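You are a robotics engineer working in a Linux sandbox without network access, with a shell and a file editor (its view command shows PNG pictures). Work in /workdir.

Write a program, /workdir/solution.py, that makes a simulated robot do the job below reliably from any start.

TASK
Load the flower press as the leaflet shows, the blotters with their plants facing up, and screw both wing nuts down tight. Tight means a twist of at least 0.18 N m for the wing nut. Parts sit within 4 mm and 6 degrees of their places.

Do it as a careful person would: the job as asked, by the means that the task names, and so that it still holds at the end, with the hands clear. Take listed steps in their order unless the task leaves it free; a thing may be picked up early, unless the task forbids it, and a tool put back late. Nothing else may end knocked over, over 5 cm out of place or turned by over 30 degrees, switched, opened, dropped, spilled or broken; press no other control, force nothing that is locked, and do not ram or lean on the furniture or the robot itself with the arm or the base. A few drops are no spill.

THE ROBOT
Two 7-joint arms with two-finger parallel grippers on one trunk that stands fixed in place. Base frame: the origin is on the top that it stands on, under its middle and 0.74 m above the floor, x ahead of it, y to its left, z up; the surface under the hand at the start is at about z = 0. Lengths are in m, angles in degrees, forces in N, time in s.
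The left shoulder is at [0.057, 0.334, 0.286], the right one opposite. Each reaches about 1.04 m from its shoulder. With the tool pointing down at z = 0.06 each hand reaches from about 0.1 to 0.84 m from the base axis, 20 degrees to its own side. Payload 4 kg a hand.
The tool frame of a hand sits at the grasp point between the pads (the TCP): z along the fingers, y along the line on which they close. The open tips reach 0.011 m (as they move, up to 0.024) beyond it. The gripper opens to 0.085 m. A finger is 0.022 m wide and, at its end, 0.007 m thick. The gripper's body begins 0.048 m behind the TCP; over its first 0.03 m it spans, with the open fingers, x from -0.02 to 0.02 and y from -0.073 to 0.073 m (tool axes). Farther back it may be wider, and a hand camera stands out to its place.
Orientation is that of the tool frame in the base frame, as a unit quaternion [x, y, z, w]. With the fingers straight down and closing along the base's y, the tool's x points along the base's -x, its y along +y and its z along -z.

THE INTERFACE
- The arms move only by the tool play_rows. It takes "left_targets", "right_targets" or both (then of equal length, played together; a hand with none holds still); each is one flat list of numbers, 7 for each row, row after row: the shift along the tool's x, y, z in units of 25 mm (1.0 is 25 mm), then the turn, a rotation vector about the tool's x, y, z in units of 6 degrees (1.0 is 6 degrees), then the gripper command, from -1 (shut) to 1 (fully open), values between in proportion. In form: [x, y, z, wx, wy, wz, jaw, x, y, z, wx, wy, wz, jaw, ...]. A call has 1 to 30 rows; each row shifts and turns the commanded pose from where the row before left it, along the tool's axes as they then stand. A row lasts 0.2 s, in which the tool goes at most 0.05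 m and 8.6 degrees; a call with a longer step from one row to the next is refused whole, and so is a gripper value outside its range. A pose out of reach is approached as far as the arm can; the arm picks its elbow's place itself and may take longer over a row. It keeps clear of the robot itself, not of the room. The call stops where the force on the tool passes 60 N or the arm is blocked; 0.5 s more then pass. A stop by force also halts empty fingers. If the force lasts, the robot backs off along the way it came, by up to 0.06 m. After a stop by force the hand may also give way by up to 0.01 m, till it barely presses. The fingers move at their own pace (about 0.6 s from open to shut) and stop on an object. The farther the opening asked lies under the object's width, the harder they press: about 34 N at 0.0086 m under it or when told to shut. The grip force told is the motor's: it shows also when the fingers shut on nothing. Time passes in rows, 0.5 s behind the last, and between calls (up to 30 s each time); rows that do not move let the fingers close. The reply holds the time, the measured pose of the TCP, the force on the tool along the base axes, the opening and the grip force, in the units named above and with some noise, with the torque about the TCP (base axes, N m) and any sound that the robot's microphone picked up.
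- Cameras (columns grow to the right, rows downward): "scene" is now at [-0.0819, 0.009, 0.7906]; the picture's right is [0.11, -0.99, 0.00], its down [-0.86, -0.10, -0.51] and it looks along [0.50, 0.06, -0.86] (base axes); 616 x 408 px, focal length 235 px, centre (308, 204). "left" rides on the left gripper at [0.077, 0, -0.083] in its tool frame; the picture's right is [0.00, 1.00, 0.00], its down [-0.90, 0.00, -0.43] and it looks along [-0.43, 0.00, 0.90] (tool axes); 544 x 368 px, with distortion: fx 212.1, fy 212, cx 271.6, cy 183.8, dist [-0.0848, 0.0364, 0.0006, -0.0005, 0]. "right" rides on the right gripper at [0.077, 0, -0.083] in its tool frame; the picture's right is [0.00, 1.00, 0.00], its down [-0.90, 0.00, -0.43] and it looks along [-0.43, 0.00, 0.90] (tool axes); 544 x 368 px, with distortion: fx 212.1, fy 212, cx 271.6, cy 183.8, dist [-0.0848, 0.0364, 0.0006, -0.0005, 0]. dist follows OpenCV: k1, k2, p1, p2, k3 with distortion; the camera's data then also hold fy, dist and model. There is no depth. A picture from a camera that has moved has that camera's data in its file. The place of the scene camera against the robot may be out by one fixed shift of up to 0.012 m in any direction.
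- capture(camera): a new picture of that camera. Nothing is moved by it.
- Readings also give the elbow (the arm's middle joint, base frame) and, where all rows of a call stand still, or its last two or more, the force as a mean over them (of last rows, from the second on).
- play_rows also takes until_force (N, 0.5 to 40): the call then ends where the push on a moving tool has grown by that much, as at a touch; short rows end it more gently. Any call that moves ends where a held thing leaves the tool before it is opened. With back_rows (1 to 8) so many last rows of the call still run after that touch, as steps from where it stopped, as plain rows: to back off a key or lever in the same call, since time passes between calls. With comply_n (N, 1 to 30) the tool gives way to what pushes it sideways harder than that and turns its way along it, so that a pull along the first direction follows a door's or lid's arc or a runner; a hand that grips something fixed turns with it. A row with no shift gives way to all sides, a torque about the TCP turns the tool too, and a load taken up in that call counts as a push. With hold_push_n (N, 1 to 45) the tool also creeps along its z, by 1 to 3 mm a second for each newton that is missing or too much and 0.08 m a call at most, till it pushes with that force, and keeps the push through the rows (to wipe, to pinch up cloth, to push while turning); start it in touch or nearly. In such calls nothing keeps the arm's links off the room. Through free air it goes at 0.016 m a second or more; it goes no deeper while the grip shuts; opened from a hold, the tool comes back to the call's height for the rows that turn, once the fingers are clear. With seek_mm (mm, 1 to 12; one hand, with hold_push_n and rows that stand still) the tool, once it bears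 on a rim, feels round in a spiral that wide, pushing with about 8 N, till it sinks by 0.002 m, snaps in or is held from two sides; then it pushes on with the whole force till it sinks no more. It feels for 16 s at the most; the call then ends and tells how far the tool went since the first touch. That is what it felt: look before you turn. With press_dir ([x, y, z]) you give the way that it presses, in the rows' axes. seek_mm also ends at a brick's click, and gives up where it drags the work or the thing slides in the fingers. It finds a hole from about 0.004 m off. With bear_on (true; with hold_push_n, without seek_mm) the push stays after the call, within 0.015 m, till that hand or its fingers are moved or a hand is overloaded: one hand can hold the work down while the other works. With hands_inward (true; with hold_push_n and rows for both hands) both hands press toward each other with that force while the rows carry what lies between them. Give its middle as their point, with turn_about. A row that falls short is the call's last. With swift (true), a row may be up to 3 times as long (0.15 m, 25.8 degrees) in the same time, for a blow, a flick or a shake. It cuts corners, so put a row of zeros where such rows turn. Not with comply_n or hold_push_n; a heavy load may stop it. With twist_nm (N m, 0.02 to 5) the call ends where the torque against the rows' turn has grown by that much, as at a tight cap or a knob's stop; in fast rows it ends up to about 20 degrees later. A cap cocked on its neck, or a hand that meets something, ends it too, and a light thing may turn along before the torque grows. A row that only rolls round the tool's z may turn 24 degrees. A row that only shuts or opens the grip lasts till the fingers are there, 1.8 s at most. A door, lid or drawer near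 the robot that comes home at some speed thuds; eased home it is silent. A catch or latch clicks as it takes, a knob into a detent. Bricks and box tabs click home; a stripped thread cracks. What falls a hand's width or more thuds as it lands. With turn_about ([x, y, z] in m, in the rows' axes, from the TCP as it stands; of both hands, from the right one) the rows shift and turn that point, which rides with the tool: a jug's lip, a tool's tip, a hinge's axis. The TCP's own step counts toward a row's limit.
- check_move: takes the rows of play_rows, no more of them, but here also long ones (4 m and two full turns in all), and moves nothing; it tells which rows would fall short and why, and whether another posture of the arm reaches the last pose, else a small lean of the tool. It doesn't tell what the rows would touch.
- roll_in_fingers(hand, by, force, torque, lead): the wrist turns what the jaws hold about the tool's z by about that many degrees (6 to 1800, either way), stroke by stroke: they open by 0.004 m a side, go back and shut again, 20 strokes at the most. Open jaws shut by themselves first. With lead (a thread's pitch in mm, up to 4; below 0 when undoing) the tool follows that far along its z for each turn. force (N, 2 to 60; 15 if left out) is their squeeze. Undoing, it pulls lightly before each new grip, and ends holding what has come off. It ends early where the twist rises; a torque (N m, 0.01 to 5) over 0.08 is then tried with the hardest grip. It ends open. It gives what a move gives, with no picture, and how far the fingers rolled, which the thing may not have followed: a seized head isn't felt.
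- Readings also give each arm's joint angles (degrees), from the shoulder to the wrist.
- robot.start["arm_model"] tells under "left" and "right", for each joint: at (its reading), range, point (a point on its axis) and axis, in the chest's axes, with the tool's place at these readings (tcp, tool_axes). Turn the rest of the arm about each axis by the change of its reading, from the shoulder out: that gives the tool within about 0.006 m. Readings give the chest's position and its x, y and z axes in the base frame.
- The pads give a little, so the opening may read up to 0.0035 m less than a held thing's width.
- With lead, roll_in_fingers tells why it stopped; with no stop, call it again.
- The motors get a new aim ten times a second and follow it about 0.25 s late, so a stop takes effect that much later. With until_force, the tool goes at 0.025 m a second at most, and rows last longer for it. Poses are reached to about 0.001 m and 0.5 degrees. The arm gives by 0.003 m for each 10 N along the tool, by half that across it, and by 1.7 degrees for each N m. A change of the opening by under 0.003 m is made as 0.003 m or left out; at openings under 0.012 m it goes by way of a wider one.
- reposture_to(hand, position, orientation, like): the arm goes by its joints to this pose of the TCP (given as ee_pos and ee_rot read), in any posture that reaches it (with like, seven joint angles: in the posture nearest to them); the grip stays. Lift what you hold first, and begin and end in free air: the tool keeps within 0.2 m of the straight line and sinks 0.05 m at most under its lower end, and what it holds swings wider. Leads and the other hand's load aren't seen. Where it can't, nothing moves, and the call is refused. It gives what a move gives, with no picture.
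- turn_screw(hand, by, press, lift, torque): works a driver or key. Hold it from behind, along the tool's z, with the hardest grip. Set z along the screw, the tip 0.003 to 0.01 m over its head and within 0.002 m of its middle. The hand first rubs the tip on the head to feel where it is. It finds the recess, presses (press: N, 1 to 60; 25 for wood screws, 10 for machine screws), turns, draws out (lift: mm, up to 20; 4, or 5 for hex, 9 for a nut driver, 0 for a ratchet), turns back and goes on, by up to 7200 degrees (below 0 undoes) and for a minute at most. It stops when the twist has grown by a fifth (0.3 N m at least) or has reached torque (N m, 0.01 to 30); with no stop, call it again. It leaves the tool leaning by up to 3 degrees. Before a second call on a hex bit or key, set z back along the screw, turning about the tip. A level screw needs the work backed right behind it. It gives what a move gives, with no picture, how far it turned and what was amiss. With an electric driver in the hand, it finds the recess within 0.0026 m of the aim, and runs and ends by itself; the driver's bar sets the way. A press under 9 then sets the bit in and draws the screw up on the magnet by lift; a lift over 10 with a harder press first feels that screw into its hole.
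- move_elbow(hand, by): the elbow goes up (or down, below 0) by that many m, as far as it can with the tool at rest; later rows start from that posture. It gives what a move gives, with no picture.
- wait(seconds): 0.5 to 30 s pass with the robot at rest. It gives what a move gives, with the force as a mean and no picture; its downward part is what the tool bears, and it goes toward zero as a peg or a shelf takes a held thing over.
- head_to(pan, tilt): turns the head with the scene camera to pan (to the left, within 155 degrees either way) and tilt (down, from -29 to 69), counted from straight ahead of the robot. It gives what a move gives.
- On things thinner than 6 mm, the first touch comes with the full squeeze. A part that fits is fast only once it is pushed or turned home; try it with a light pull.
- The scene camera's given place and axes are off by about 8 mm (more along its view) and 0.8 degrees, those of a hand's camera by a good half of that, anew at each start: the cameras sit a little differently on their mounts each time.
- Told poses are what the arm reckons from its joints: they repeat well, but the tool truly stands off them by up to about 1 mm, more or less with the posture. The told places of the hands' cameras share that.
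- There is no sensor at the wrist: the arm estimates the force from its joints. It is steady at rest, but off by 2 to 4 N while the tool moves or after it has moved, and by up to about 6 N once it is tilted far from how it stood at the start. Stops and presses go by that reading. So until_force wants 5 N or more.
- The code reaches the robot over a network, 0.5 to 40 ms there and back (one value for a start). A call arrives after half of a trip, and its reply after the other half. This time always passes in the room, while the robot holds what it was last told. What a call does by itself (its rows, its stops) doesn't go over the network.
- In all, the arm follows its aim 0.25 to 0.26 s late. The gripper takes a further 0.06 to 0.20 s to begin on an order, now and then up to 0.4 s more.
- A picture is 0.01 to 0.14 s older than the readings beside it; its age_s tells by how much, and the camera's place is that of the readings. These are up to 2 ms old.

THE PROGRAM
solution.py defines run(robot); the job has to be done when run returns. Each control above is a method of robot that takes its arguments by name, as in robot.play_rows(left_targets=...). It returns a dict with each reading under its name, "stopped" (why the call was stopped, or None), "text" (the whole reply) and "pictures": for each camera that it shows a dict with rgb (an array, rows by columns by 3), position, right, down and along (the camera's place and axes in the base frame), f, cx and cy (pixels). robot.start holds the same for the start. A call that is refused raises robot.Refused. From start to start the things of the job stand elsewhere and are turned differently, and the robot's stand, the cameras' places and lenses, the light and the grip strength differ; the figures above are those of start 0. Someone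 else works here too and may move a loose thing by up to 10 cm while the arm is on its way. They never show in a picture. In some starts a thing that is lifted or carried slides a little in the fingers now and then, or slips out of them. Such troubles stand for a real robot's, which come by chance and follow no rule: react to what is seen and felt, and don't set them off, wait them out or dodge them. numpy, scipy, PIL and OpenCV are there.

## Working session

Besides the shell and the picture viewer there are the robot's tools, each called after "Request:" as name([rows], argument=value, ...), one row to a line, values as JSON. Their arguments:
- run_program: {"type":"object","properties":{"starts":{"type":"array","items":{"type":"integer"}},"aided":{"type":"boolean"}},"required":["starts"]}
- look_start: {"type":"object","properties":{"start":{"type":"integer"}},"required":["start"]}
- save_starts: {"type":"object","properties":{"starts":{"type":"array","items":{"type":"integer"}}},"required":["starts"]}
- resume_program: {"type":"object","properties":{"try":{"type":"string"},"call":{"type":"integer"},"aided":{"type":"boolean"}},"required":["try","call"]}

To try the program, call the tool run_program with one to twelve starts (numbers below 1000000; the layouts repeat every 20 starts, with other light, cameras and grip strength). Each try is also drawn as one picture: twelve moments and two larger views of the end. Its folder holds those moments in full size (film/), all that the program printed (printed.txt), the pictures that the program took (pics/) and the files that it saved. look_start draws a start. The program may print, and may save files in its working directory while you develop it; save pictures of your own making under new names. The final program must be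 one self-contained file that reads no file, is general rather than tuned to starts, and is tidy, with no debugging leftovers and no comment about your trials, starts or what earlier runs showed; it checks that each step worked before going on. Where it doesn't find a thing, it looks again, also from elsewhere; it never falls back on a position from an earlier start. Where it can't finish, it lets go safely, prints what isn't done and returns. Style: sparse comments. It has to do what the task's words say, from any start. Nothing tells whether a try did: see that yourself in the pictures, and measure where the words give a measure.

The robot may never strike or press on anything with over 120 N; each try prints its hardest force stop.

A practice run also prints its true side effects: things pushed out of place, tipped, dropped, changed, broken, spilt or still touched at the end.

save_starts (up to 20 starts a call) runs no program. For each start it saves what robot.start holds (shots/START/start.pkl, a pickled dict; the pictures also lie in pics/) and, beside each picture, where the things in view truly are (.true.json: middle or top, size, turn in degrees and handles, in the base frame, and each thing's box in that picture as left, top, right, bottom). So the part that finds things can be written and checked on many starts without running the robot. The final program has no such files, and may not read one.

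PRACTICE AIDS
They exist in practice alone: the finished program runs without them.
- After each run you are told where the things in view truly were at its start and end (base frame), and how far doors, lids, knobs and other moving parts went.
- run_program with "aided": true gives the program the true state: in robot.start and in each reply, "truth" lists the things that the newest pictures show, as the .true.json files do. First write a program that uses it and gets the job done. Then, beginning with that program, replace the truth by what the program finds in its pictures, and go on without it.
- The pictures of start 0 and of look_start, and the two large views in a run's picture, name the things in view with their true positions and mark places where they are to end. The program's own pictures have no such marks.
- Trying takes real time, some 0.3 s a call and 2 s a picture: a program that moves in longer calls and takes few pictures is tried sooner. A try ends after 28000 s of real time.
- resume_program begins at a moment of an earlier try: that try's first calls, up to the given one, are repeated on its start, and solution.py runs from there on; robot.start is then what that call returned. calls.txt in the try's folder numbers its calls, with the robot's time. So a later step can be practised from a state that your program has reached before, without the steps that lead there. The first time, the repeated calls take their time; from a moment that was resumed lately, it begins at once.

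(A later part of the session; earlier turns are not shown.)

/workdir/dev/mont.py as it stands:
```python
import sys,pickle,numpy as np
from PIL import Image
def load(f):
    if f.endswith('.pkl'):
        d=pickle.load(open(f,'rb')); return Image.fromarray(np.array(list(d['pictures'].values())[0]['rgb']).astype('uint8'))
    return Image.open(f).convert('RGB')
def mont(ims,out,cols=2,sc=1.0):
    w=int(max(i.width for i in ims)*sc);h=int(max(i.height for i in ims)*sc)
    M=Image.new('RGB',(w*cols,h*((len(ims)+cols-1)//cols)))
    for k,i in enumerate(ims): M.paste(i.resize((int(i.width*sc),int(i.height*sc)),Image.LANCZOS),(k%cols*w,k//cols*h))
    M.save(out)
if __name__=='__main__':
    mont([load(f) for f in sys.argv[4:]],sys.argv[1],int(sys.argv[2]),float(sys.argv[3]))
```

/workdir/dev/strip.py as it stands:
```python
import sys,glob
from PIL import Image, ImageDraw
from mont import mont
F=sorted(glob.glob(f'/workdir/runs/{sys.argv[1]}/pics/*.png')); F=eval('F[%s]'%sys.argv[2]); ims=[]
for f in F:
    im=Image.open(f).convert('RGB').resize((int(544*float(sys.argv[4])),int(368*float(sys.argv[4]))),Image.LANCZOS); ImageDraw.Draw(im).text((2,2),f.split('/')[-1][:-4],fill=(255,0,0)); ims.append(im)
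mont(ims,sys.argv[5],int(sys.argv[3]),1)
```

Request:
run_program(starts=[5010,5011,5012,5013,5014,5015,5016,5017,5018,5019])

```text
start 5010: the program ran to its end; ended at 955 s after 579 calls; force stops 0; side effects: none; picture: runs/065_start5010/film.png
truly, at the start (base frame, m): corrugated card middle [0.189, 0.721, 0.016], turned -97.0 degrees; daisy blotter middle [0.24, 0.199, 0.016], turned -83.0 degrees; corrugated card middle [0.329, 0.21, 0.016], turned -83.0 degrees; fern blotter middle [0.278, 0.71, 0.016], turned -97.0 degrees; corrugated card middle [0.15, 0.187, 0.016], turned -83.0 degrees; press top board middle [0.446, 0.727, 0.016], turned 166.0 degrees; wing nut middle [0.224, 0.33, 0.009], turned 17.0 degrees; wing nut middle [0.125, 0.563, 0.009], turned 165.0 degrees; round mold tube middle [0.35, -0.02, 0.038], turned -90.0 degrees; six-sided mold tube middle [0.245, 0.02, 0.038], turned -98.0 degrees; square mold tube middle [0.255, -0.065, 0.038], turned -78.0 degrees; sheet rest middle [0.24, 0.199, 0.007], turned -83.0 degrees; flower press leaflet middle [0.535, 0.411, 0.133], turned -92.0 degrees; sheet rest middle [0.278, 0.71, 0.007], turned -97.0 degrees; candle mold leaflet middle [0.544, -0.255, 0.133], turned -90.0 degrees; press bottom board middle [0.28, 0.46, 0.032], turned -90.0 degrees
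truly, at the end (base frame, m): corrugated card middle [0.28, 0.459, 0.033], turned -91.0 degrees; daisy blotter middle [0.281, 0.46, 0.022], turned 89.0 degrees; corrugated card middle [0.28, 0.459, 0.019], turned 89.0 degrees; fern blotter middle [0.281, 0.46, 0.029], turned -90.0 degrees; corrugated card middle [0.279, 0.46, 0.026], turned 89.0 degrees; press top board middle [0.281, 0.461, 0.041], turned -91.0 degrees; wing nut middle [0.28, 0.39, 0.056], turned -44.0 degrees; wing nut middle [0.28, 0.53, 0.056], turned 135.0 degrees; sheet rest middle [0.278, 0.71, 0.007], turned -97.0 degrees; press bottom board middle [0.28, 0.46, 0.032], turned -90.0 degrees
A wing nut is down, with a twist of about 0.65 N m.
A wing nut is down, with a twist of about 0.62 N m.
The press is loaded and both wing nuts are tight.

start 5011: the program ran to its end; ended at 1048 s after 634 calls; force stops 0; side effects: none; picture: runs/065_start5011/film.png
truly, at the start (base frame, m): corrugated card middle [0.179, 0.273, 0.016], turned -88.0 degrees; daisy blotter middle [0.151, -0.157, 0.016], turned -91.0 degrees; corrugated card middle [0.241, -0.158, 0.016], turned -91.0 degrees; fern blotter middle [0.269, 0.275, 0.016], turned -88.0 degrees; corrugated card middle [0.061, -0.155, 0.016], turned -91.0 degrees; press top board middle [0.359, 0.278, 0.02], turned -88.0 degrees; wing nut middle [0.051, 0.163, 0.009], turned 108.0 degrees; wing nut middle [0.166, 0.068, 0.009], turned 2.0 degrees; flower press leaflet middle [0.538, 0.049, 0.133], turned -86.0 degrees; sheet rest middle [0.269, 0.275, 0.007], turned -88.0 degrees; press bottom board middle [0.28, 0.06, 0.032], turned -90.0 degrees; grooved mullion middle [0.58, 0.701, 0.081], turned 90.0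 degrees; sheet rest middle [0.151, -0.157, 0.007], turned -91.0 degrees; round mold tube middle [0.35, -0.42, 0.038], turned -90.0 degrees; six-sided mold tube middle [0.245, -0.38, 0.038], turned -98.0 degrees
truly, at the end (base frame, m): corrugated card middle [0.281, 0.06, 0.033], turned -90.0 degrees; daisy blotter middle [0.28, 0.061, 0.022], turned -90.0 degrees; corrugated card middle [0.28, 0.06, 0.019], turned -90.0 degrees; fern blotter middle [0.28, 0.061, 0.029], turned -90.0 degrees; corrugated card middle [0.28, 0.061, 0.026], turned -90.0 degrees; press top board middle [0.28, 0.06, 0.041], turned -90.0 degrees; wing nut middle [0.28, 0.13, 0.056], turned -28.0 degrees; wing nut middle [0.28, -0.01, 0.056], turned -28.0 degrees; ark mast middle [0.05, 0.675, 0.068], turned -90.0 degrees; cabin roof middle [0.165, 0.73, 0.027], turned -90.0 degrees; mast stand middle [0.05, 0.675, 0.011], turned -90.0 degrees; wick bar middle [0.175, -0.675, 0.007], turned -87.0 degrees; purple peg doll middle [-0.08, 0.705, 0.027], turned 180.0 degrees; blue peg doll middle [-0.08, 0.785, 0.027], turned 180.0 degrees; ark leaflet middle [0.344, 0.85, 0.133], turned -90.0 degrees; wooden giraffe middle [-0.01, 0.918, 0.042], turned -88.0 degrees
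A wing nut is down, with a twist of about 0.71 N m.
A wing nut is down, with a twist of about 0.78 N m.
The press is loaded and both wing nuts are tight.

start 5012: the program ran to its end; ended at 1017 s after 618 calls; force stops 0; side effects: none; picture: runs/065_start5012/film.png
truly, at the start (base frame, m): corrugated card middle [0.241, 0.301, 0.016], turned -98.0 degrees; daisy blotter middle [0.299, -0.251, 0.016], turned -102.0 degrees; corrugated card middle [0.387, -0.27, 0.016], turned -102.0 degrees; fern blotter middle [0.33, 0.289, 0.016], turned -98.0 degrees; corrugated card middle [0.211, -0.233, 0.016], turned -102.0 degrees; press top board middle [0.168, 0.035, 0.006], turned -131.0 degrees; wing nut middle [0.441, 0.06, 0.009], turned 11.0 degrees; wing nut middle [0.149, 0.208, 0.009], turned -146.0 degrees; flower press leaflet middle [0.582, 0.007, 0.133], turned -89.0 degrees; round mold tube middle [0.4, -0.47, 0.038], turned -90.0 degrees; sheet rest middle [0.299, -0.251, 0.007], turned -102.0 degrees; press bottom board middle [0.33, 0.01, 0.032], turned -90.0 degrees; six-sided mold tube middle [0.295, -0.43, 0.038], turned -98.0 degrees; sheet rest middle [0.33, 0.289, 0.007], turned -98.0 degrees; square mold tube middle [0.305, -0.515, 0.038], turned -78.0 degrees
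truly, at the end (base frame, m): daisy blotter middle [0.331, 0.009, 0.022], turned -91.0 degrees; fern blotter middle [0.33, 0.01, 0.029], turned -91.0 degrees; press top board middle [0.33, 0.011, 0.041], turned -91.0 degrees; wing nut middle [0.33, 0.08, 0.056], turned -49.0 degrees; wing nut middle [0.33, -0.06, 0.056], turned 113.0 degrees; ark mast middle [0.1, 0.625, 0.068], turned -90.0 degrees; mast stand middle [0.1, 0.625, 0.011], turned -90.0 degrees; cabin roof middle [0.215, 0.68, 0.027], turned -90.0 degrees; purple peg doll middle [-0.03, 0.655, 0.027], turned 180.0 degrees; blue peg doll middle [-0.03, 0.735, 0.027], turned 180.0 degrees; wick bar middle [0.225, -0.725, 0.007], turned -87.0 degrees; ark leaflet middle [0.394, 0.8, 0.133], turned -90.0 degrees; square mold tube middle [0.305, -0.515, 0.038], turned -78.0 degrees; six-sided mold tube middle [0.295, -0.43, 0.038], turned -98.0 degrees
A wing nut is down, with a twist of about 0.40 N m.
A wing nut is down, with a twist of about 0.51 N m.
The press is loaded and both wing nuts are tight.

start 5013: the program ran to its end; ended at 1184 s after 727 calls; force stops 0; side effects: none; picture: runs/065_start5013/film.png
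truly, at the start (base frame, m): corrugated card middle [0.547, 0.406, 0.016], turned -123.0 degrees; daisy blotter middle [0.252, -0.008, 0.016], turned -142.0 degrees; corrugated card middle [0.307, -0.079, 0.016], turned -142.0 degrees; fern blotter middle [0.622, 0.356, 0.016], turned -123.0 degrees; corrugated card middle [0.197, 0.063, 0.016], turned -142.0 degrees; press top board middle [0.508, 0.11, 0.006], turned -119.0 degrees; wing nut middle [0.415, -0.013, 0.009], turned -146.0 degrees; wing nut middle [0.15, 0.239, 0.009], turned 9.0 degrees; flower press leaflet middle [0.604, -0.024, 0.133], turned -135.0 degrees; sheet rest middle [0.622, 0.356, 0.007], turned -123.0 degrees; press bottom board middle [0.417, 0.163, 0.032], turned -135.0 degrees; sheet rest middle [0.252, -0.008, 0.007], turned -142.0 degrees; round mold tube middle [0.127, -0.226, 0.038], turned -135.0 degrees; six-sided mold tube middle [0.081, -0.124, 0.038], turned -143.0 degrees
truly, at the end (base frame, m): corrugated card middle [0.416, 0.161, 0.033], turned -135.0 degrees; daisy blotter middle [0.417, 0.162, 0.022], turned -135.0 degrees; corrugated card middle [0.416, 0.162, 0.019], turned -135.0 degrees; corrugated card middle [0.417, 0.161, 0.026], turned -134.0 degrees; press top board middle [0.416, 0.161, 0.041], turned -135.0 degrees; wing nut middle [0.367, 0.113, 0.056], turned 143.0 degrees; wing nut middle [0.467, 0.212, 0.056], turned -49.0 degrees; candle mold leaflet middle [0.098, -0.529, 0.133], turned -135.0 degrees; wick pin middle [-0.173, -0.527, 0.052], turned -135.0 degrees
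A wing nut is down, with a twist of about 0.69 N m.
Setback: the wing nut does not go onto the bolt
A wing nut is down, with a twist of about 0.58 N m.
The press is loaded and both wing nuts are tight.

start 5014: the program ran to its end; ended at 883 s after 557 calls; force stops 0; side effects: none; picture: runs/065_start5014/film.png
truly, at the start (base frame, m): corrugated card middle [0.585, 0.502, 0.016], turned -111.0 degrees; daisy blotter middle [0.306, 0.109, 0.016], turned -129.0 degrees; corrugated card middle [0.375, 0.052, 0.016], turned -129.0 degrees; fern blotter middle [0.669, 0.47, 0.016], turned -111.0 degrees; corrugated card middle [0.236, 0.166, 0.016], turned -129.0 degrees; press top board middle [0.389, 0.538, 0.006], turned 81.0 degrees; wing nut middle [0.347, 0.336, 0.009], turned -78.0 degrees; wing nut middle [0.55, 0.142, 0.009], turned 139.0 degrees; sheet rest middle [0.306, 0.109, 0.007], turned -129.0 degrees; six-sided mold tube middle [0.187, -0.018, 0.038], turned -143.0 degrees; round mold tube middle [0.233, -0.12, 0.038], turned -135.0 degrees; flower press leaflet middle [0.645, 0.019, 0.133], turned -136.0 degrees; sheet rest middle [0.669, 0.47, 0.007], turned -111.0 degrees; press bottom board middle [0.523, 0.269, 0.032], turned -135.0 degrees; square mold tube middle [0.134, -0.085, 0.038], turned -123.0 degrees
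truly, at the end (base frame, m): corrugated card middle [0.523, 0.268, 0.033], turned -135.0 degrees; daisy blotter middle [0.523, 0.269, 0.022], turned -135.0 degrees; corrugated card middle [0.524, 0.268, 0.019], turned -135.0 degrees; fern blotter middle [0.523, 0.268, 0.029], turned -135.0 degrees; corrugated card middle [0.523, 0.268, 0.026], turned -135.0 degrees; press top board middle [0.523, 0.268, 0.041], turned 45.0 degrees; wing nut middle [0.473, 0.219, 0.056], turned -108.0 degrees; wing nut middle [0.573, 0.318, 0.056], turned 79.0 degrees; candle mold leaflet middle [0.204, -0.423, 0.133], turned -135.0 degrees; wick pin middle [-0.067, -0.421, 0.052], turned -135.0 degrees
A wing nut is down, with a twist of about 0.73 N m.
A wing nut is down, with a twist of about 0.61 N m.
The press is loaded and both wing nuts are tight.

start 5015: the program ran to its end; ended at 1189 s after 737 calls; force stops 0; side effects: none; picture: runs/065_start5015/film.png
truly, at the start (base frame, m): corrugated card middle [0.264, 0.697, 0.016], turned -101.0 degrees; daisy blotter middle [0.205, 0.168, 0.016], turned -92.0 degrees; corrugated card middle [0.295, 0.164, 0.016], turned -92.0 degrees; fern blotter middle [0.352, 0.68, 0.016], turned -101.0 degrees; corrugated card middle [0.115, 0.171, 0.016], turned -92.0 degrees; press top board middle [0.441, 0.662, 0.02], turned -101.0 degrees; wing nut middle [0.377, 0.439, 0.009], turned -83.0 degrees; wing nut middle [0.407, 0.374, 0.009], turned -100.0 degrees; round mold tube middle [0.35, -0.07, 0.038], turned -90.0 degrees; sheet rest middle [0.352, 0.68, 0.007], turned -101.0 degrees; six-sided mold tube middle [0.245, -0.03, 0.038], turned -98.0 degrees; square mold tube middle [0.255, -0.115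, 0.038], turned -78.0 degrees; sheet rest middle [0.205, 0.168, 0.007], turned -92.0 degrees; flower press leaflet middle [0.54, 0.34, 0.133], turned -88.0 degrees; press bottom board middle [0.28, 0.41, 0.032], turned -90.0 degrees; candle mold leaflet middle [0.544, -0.305, 0.133], turned -90.0 degrees
truly, at the end (base frame, m): corrugated card middle [0.28, 0.411, 0.033], turned -90.0 degrees; daisy blotter middle [0.28, 0.411, 0.022], turned 90.0 degrees; corrugated card middle [0.279, 0.411, 0.019], turned 90.0 degrees; fern blotter middle [0.28, 0.411, 0.029], turned -90.0 degrees; corrugated card middle [0.28, 0.411, 0.026], turned 90.0 degrees; press top board middle [0.28, 0.411, 0.041], turned -91.0 degrees; wing nut middle [0.281, 0.48, 0.056], turned 129.0 degrees; wing nut middle [0.28, 0.34, 0.056], turned -80.0 degrees; sheet rest middle [0.353, 0.68, 0.007], turned -101.0 degrees; ark mast middle [0.05, 1.025, 0.068], turned -90.0 degrees; wick pin middle [0.35, -0.495, 0.052], turned -90.0 degrees
Setback: stopped in row 10 (left hand): the held thing left the tool; the commanded pose is now the measured one
Setback: the fern blotter slipped out of the fingers
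A wing nut is down, with a twist of about 0.62 N m.
A wing nut is down, with a twist of about 0.55 N m.
The press is loaded and both wing nuts are tight.

start 5016: the program ran to its end; ended at 916 s after 589 calls; force stops 0; side effects: none; picture: runs/065_start5016/film.png
truly, at the start (base frame, m): corrugated card middle [0.586, 0.51, 0.016], turned -117.0 degrees; daisy blotter middle [0.333, 0.09, 0.016], turned -129.0 degrees; corrugated card middle [0.403, 0.033, 0.016], turned -129.0 degrees; fern blotter middle [0.666, 0.469, 0.016], turned -117.0 degrees; corrugated card middle [0.263, 0.146, 0.016], turned -129.0 degrees; press top board middle [0.548, 0.626, 0.006], turned -140.0 degrees; wing nut middle [0.387, 0.313, 0.009], turned -163.0 degrees; wing nut middle [0.507, 0.121, 0.009], turned 67.0 degrees; sheet rest middle [0.333, 0.09, 0.007], turned -129.0 degrees; six-sided mold tube middle [0.187, -0.018, 0.038], turned -143.0 degrees; round mold tube middle [0.233, -0.12, 0.038], turned -135.0 degrees; sheet rest middle [0.666, 0.469, 0.007], turned -117.0 degrees; square mold tube middle [0.134, -0.085, 0.038], turned -123.0 degrees; flower press leaflet middle [0.703, 0.099, 0.133], turned -134.0 degrees; press bottom board middle [0.523, 0.269, 0.032], turned -135.0 degrees
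truly, at the end (base frame, m): corrugated card middle [0.524, 0.269, 0.033], turned -136.0 degrees; daisy blotter middle [0.524, 0.269, 0.022], turned -135.0 degrees; corrugated card middle [0.522, 0.269, 0.019], turned -135.0 degrees; fern blotter middle [0.524, 0.269, 0.029], turned -136.0 degrees; corrugated card middle [0.524, 0.269, 0.026], turned -136.0 degrees; press top board middle [0.524, 0.27, 0.041], turned -136.0 degrees; wing nut middle [0.473, 0.219, 0.056], turned 91.0 degrees; wing nut middle [0.573, 0.318, 0.056], turned 74.0 degrees; candle mold leaflet middle [0.204, -0.423, 0.133], turned -135.0 degrees; wick pin middle [-0.067, -0.421, 0.052], turned -135.0 degrees
A wing nut is down, with a twist of about 0.50 N m.
A wing nut is down, with a twist of about 0.48 N m.
The press is loaded and both wing nuts are tight.

start 5017: the program ran to its end; ended at 1016 s after 639 calls; force stops 0; side effects: none; picture: runs/065_start5017/film.png
truly, at the start (base frame, m): corrugated card middle [0.198, 0.298, 0.016], turned -98.0 degrees; daisy blotter middle [0.302, -0.248, 0.016], turned -75.0 degrees; corrugated card middle [0.39, -0.225, 0.016], turned -75.0 degrees; fern blotter middle [0.287, 0.285, 0.016], turned -98.0 degrees; corrugated card middle [0.215, -0.271, 0.016], turned -75.0 degrees; press top board middle [0.377, 0.273, 0.02], turned -98.0 degrees; wing nut middle [0.43, 0.073, 0.009], turned -93.0 degrees; flower press leaflet middle [0.588, -0.035, 0.133], turned -87.0 degrees; press bottom board middle [0.33, 0.01, 0.032], turned -90.0 degrees; sheet rest middle [0.287, 0.285, 0.007], turned -98.0 degrees; sheet rest middle [0.302, -0.248, 0.007], turned -75.0 degrees; round mold tube middle [0.4, -0.47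, 0.038], turned -90.0 degrees; six-sided mold tube middle [0.295, -0.43, 0.038], turned -98.0 degrees; square mold tube middle [0.305, -0.515, 0.038], turned -78.0 degrees
truly, at the end (base frame, m): corrugated card middle [0.33, 0.01, 0.026], turned -90.0 degrees; daisy blotter middle [0.331, 0.009, 0.022], turned -90.0 degrees; corrugated card middle [0.33, 0.009, 0.019], turned 89.0 degrees; fern blotter middle [0.33, 0.01, 0.029], turned -90.0 degrees; corrugated card middle [0.33, 0.01, 0.033], turned -91.0 degrees; press top board middle [0.33, 0.011, 0.041], turned -91.0 degrees; wing nut middle [0.33, 0.08, 0.056], turned -113.0 degrees; wing nut middle [0.33, -0.06, 0.056], turned 38.0 degrees; ark mast middle [0.1, 0.625, 0.068], turned -90.0 degrees; mast stand middle [0.1, 0.625, 0.011], turned -90.0 degrees; cabin roof middle [0.215, 0.68, 0.027], turned -90.0 degrees; purple peg doll middle [-0.03, 0.655, 0.027], turned 180.0 degrees; blue peg doll middle [-0.03, 0.735, 0.027], turned 180.0 degrees; wooden giraffe middle [0.04, 0.867, 0.042], turned -88.0 degrees; wick bar middle [0.225, -0.725, 0.007], turned -87.0 degrees; wooden sheep middle [-0.035, 0.889, 0.02], turned -97.0 degrees
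A wing nut is down, with a twist of about 0.74 N m.
A wing nut is down, with a twist of about 0.71 N m.
The press is loaded and both wing nuts are tight.

start 5018: the program ran to its end; ended at 1022 s after 630 calls; force stops 0; side effects: none; picture: runs/065_start5018/film.png
truly, at the start (base frame, m): corrugated card middle [0.223, 0.303, 0.016], turned -101.0 degrees; daisy blotter middle [0.334, -0.251, 0.016], turned -91.0 degrees; corrugated card middle [0.424, -0.253, 0.016], turned -91.0 degrees; fern blotter middle [0.311, 0.285, 0.016], turned -101.0 degrees; corrugated card middle [0.244, -0.249, 0.016], turned -91.0 degrees; press top board middle [0.451, 0.318, 0.017], turned 152.0 degrees; wing nut middle [0.464, -0.034, 0.009], turned 72.0 degrees; wing nut middle [0.179, -0.096, 0.009], turned 2.0 degrees; flower press leaflet middle [0.598, -0.017, 0.133], turned -89.0 degrees; sheet rest middle [0.334, -0.251, 0.007], turned -91.0 degrees; press bottom board middle [0.33, 0.01, 0.032], turned -90.0 degrees; round mold tube middle [0.4, -0.47, 0.038], turned -90.0 degrees; sheet rest middle [0.311, 0.285, 0.007], turned -101.0 degrees; six-sided mold tube middle [0.295, -0.43, 0.038], turned -98.0 degrees; square mold tube middle [0.305, -0.515, 0.038], turned -78.0 degrees
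truly, at the end (base frame, m): corrugated card middle [0.33, 0.01, 0.026], turned -90.0 degrees; daisy blotter middle [0.33, 0.01, 0.022], turned -90.0 degrees; corrugated card middle [0.33, 0.01, 0.019], turned -90.0 degrees; fern blotter middle [0.329, 0.01, 0.029], turned -90.0 degrees; corrugated card middle [0.33, 0.01, 0.033], turned -90.0 degrees; press top board middle [0.329, 0.011, 0.041], turned 90.0 degrees; wing nut middle [0.33, -0.06, 0.056], turned 7.0 degrees; wing nut middle [0.33, 0.08, 0.056], turned -43.0 degrees; ark mast middle [0.1, 0.625, 0.068], turned -90.0 degrees; mast stand middle [0.1, 0.625, 0.011], turned -90.0 degrees; cabin roof middle [0.215, 0.68, 0.027], turned -90.0 degrees; purple peg doll middle [-0.03, 0.655, 0.027], turned 180.0 degrees; blue peg doll middle [-0.03, 0.735, 0.027], turned 180.0 degrees; wick bar middle [0.225, -0.725, 0.007], turned -87.0 degrees; ark leaflet middle [0.394, 0.8, 0.133], turned -90.0 degrees; square mold tube middle [0.305, -0.515, 0.038], turned -78.0 degrees
A wing nut is down, with a twist of about 0.46 N m.
A wing nut is down, with a twist of about 0.76 N m.
The press is loaded and both wing nuts are tight.

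start 5019: the program ran to its end; ended at 1036 s after 644 calls; force stops 0; side effects: none; picture: runs/065_start5019/film.png
truly, at the start (base frame, m): corrugated card middle [0.198, 0.246, 0.016], turned -87.0 degrees; daisy blotter middle [0.272, -0.242, 0.016], turned -111.0 degrees; corrugated card middle [0.356, -0.274, 0.016], turned -111.0 degrees; fern blotter middle [0.288, 0.251, 0.016], turned -87.0 degrees; corrugated card middle [0.188, -0.209, 0.016], turned -111.0 degrees; press top board middle [0.411, 0.233, 0.02], turned -79.0 degrees; wing nut middle [0.446, 0.109, 0.009], turned -152.0 degrees; wing nut middle [0.428, -0.049, 0.009], turned 134.0 degrees; flower press leaflet middle [0.588, 0.004, 0.133], turned -89.0 degrees; press bottom board middle [0.33, 0.01, 0.032], turned -90.0 degrees; sheet rest middle [0.288, 0.251, 0.007], turned -87.0 degrees; sheet rest middle [0.272, -0.242, 0.007], turned -111.0 degrees; six-sided mold tube middle [0.295, -0.43, 0.038], turned -98.0 degrees; round mold tube middle [0.4, -0.47, 0.038], turned -90.0 degrees
truly, at the end (base frame, m): corrugated card middle [0.33, 0.01, 0.026], turned -90.0 degrees; daisy blotter middle [0.33, 0.01, 0.022], turned -90.0 degrees; corrugated card middle [0.33, 0.011, 0.019], turned -90.0 degrees; fern blotter middle [0.33, 0.01, 0.029], turned -90.0 degrees; corrugated card middle [0.331, 0.011, 0.033], turned -90.0 degrees; press top board middle [0.331, 0.011, 0.041], turned -90.0 degrees; wing nut middle [0.33, -0.06, 0.056], turned 14.0 degrees; wing nut middle [0.33, 0.08, 0.056], turned 55.0 degrees; mast stand middle [0.1, 0.625, 0.011], turned -90.0 degrees; cabin roof middle [0.215, 0.68, 0.027], turned -90.0 degrees; purple peg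 doll middle [-0.03, 0.655, 0.027], turned 180.0 degrees; blue peg doll middle [-0.03, 0.735, 0.027], turned 180.0 degrees; wooden giraffe middle [0.04, 0.867, 0.042], turned -88.0 degrees; wick bar middle [0.225, -0.725, 0.007], turned -87.0 degrees; wooden sheep middle [-0.035, 0.889, 0.02], turned -97.0 degrees; ark leaflet middle [0.394, 0.8, 0.133], turned -90.0 degrees
A wing nut is down, with a twist of about 0.61 N m.
A wing nut is down, with a twist of about 0.78 N m.
The press is loaded and both wing nuts are tight.
```

```bash
cd /workdir/dev && cmp ../solution.py final_v5.py && echo same && python3 strip.py 065_start5015 '16:64' 8 0.36 a.png
```

```text
same
```

View /workdir/dev/a.png

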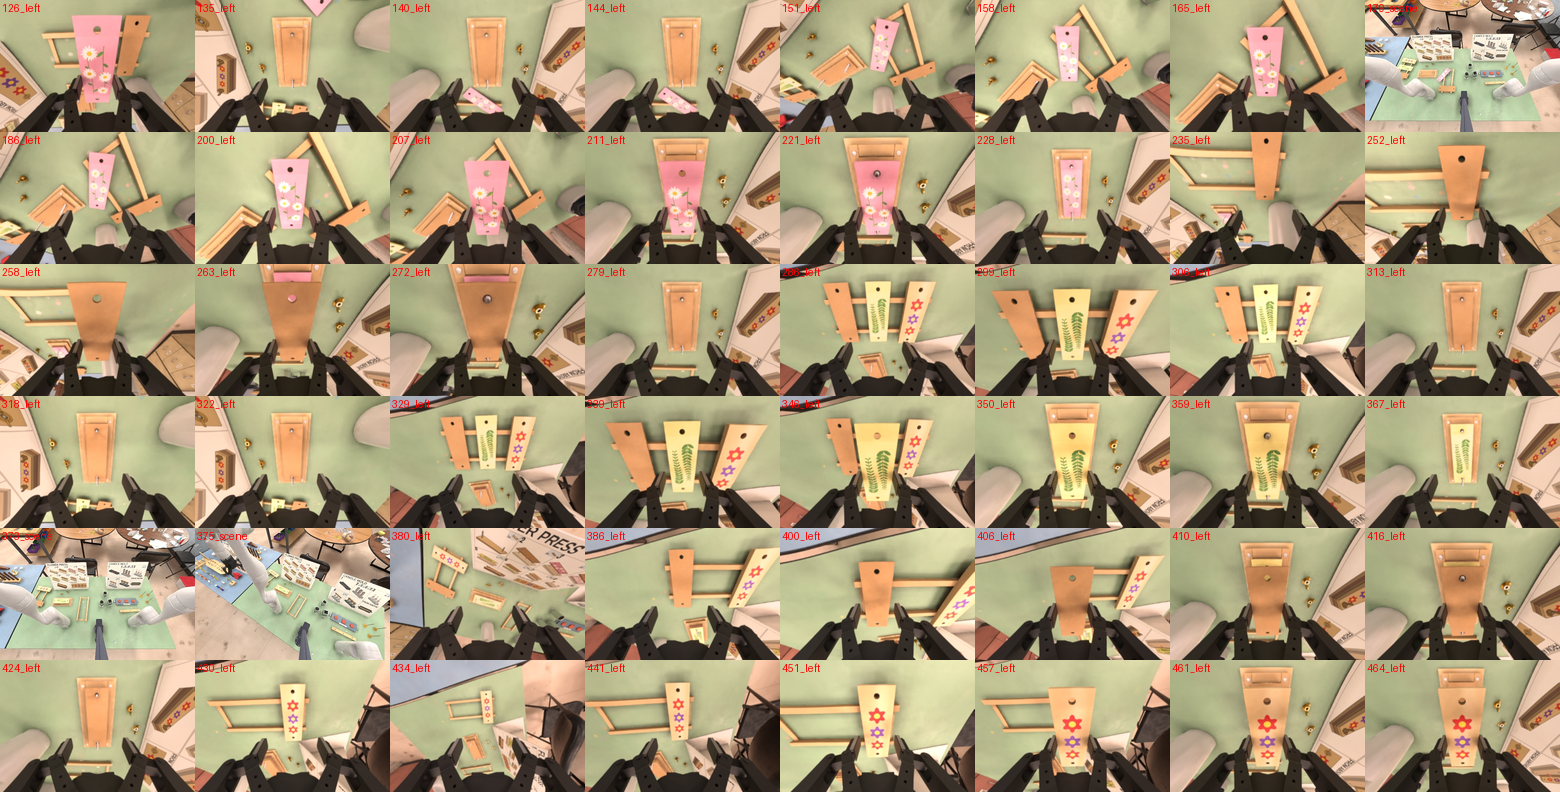

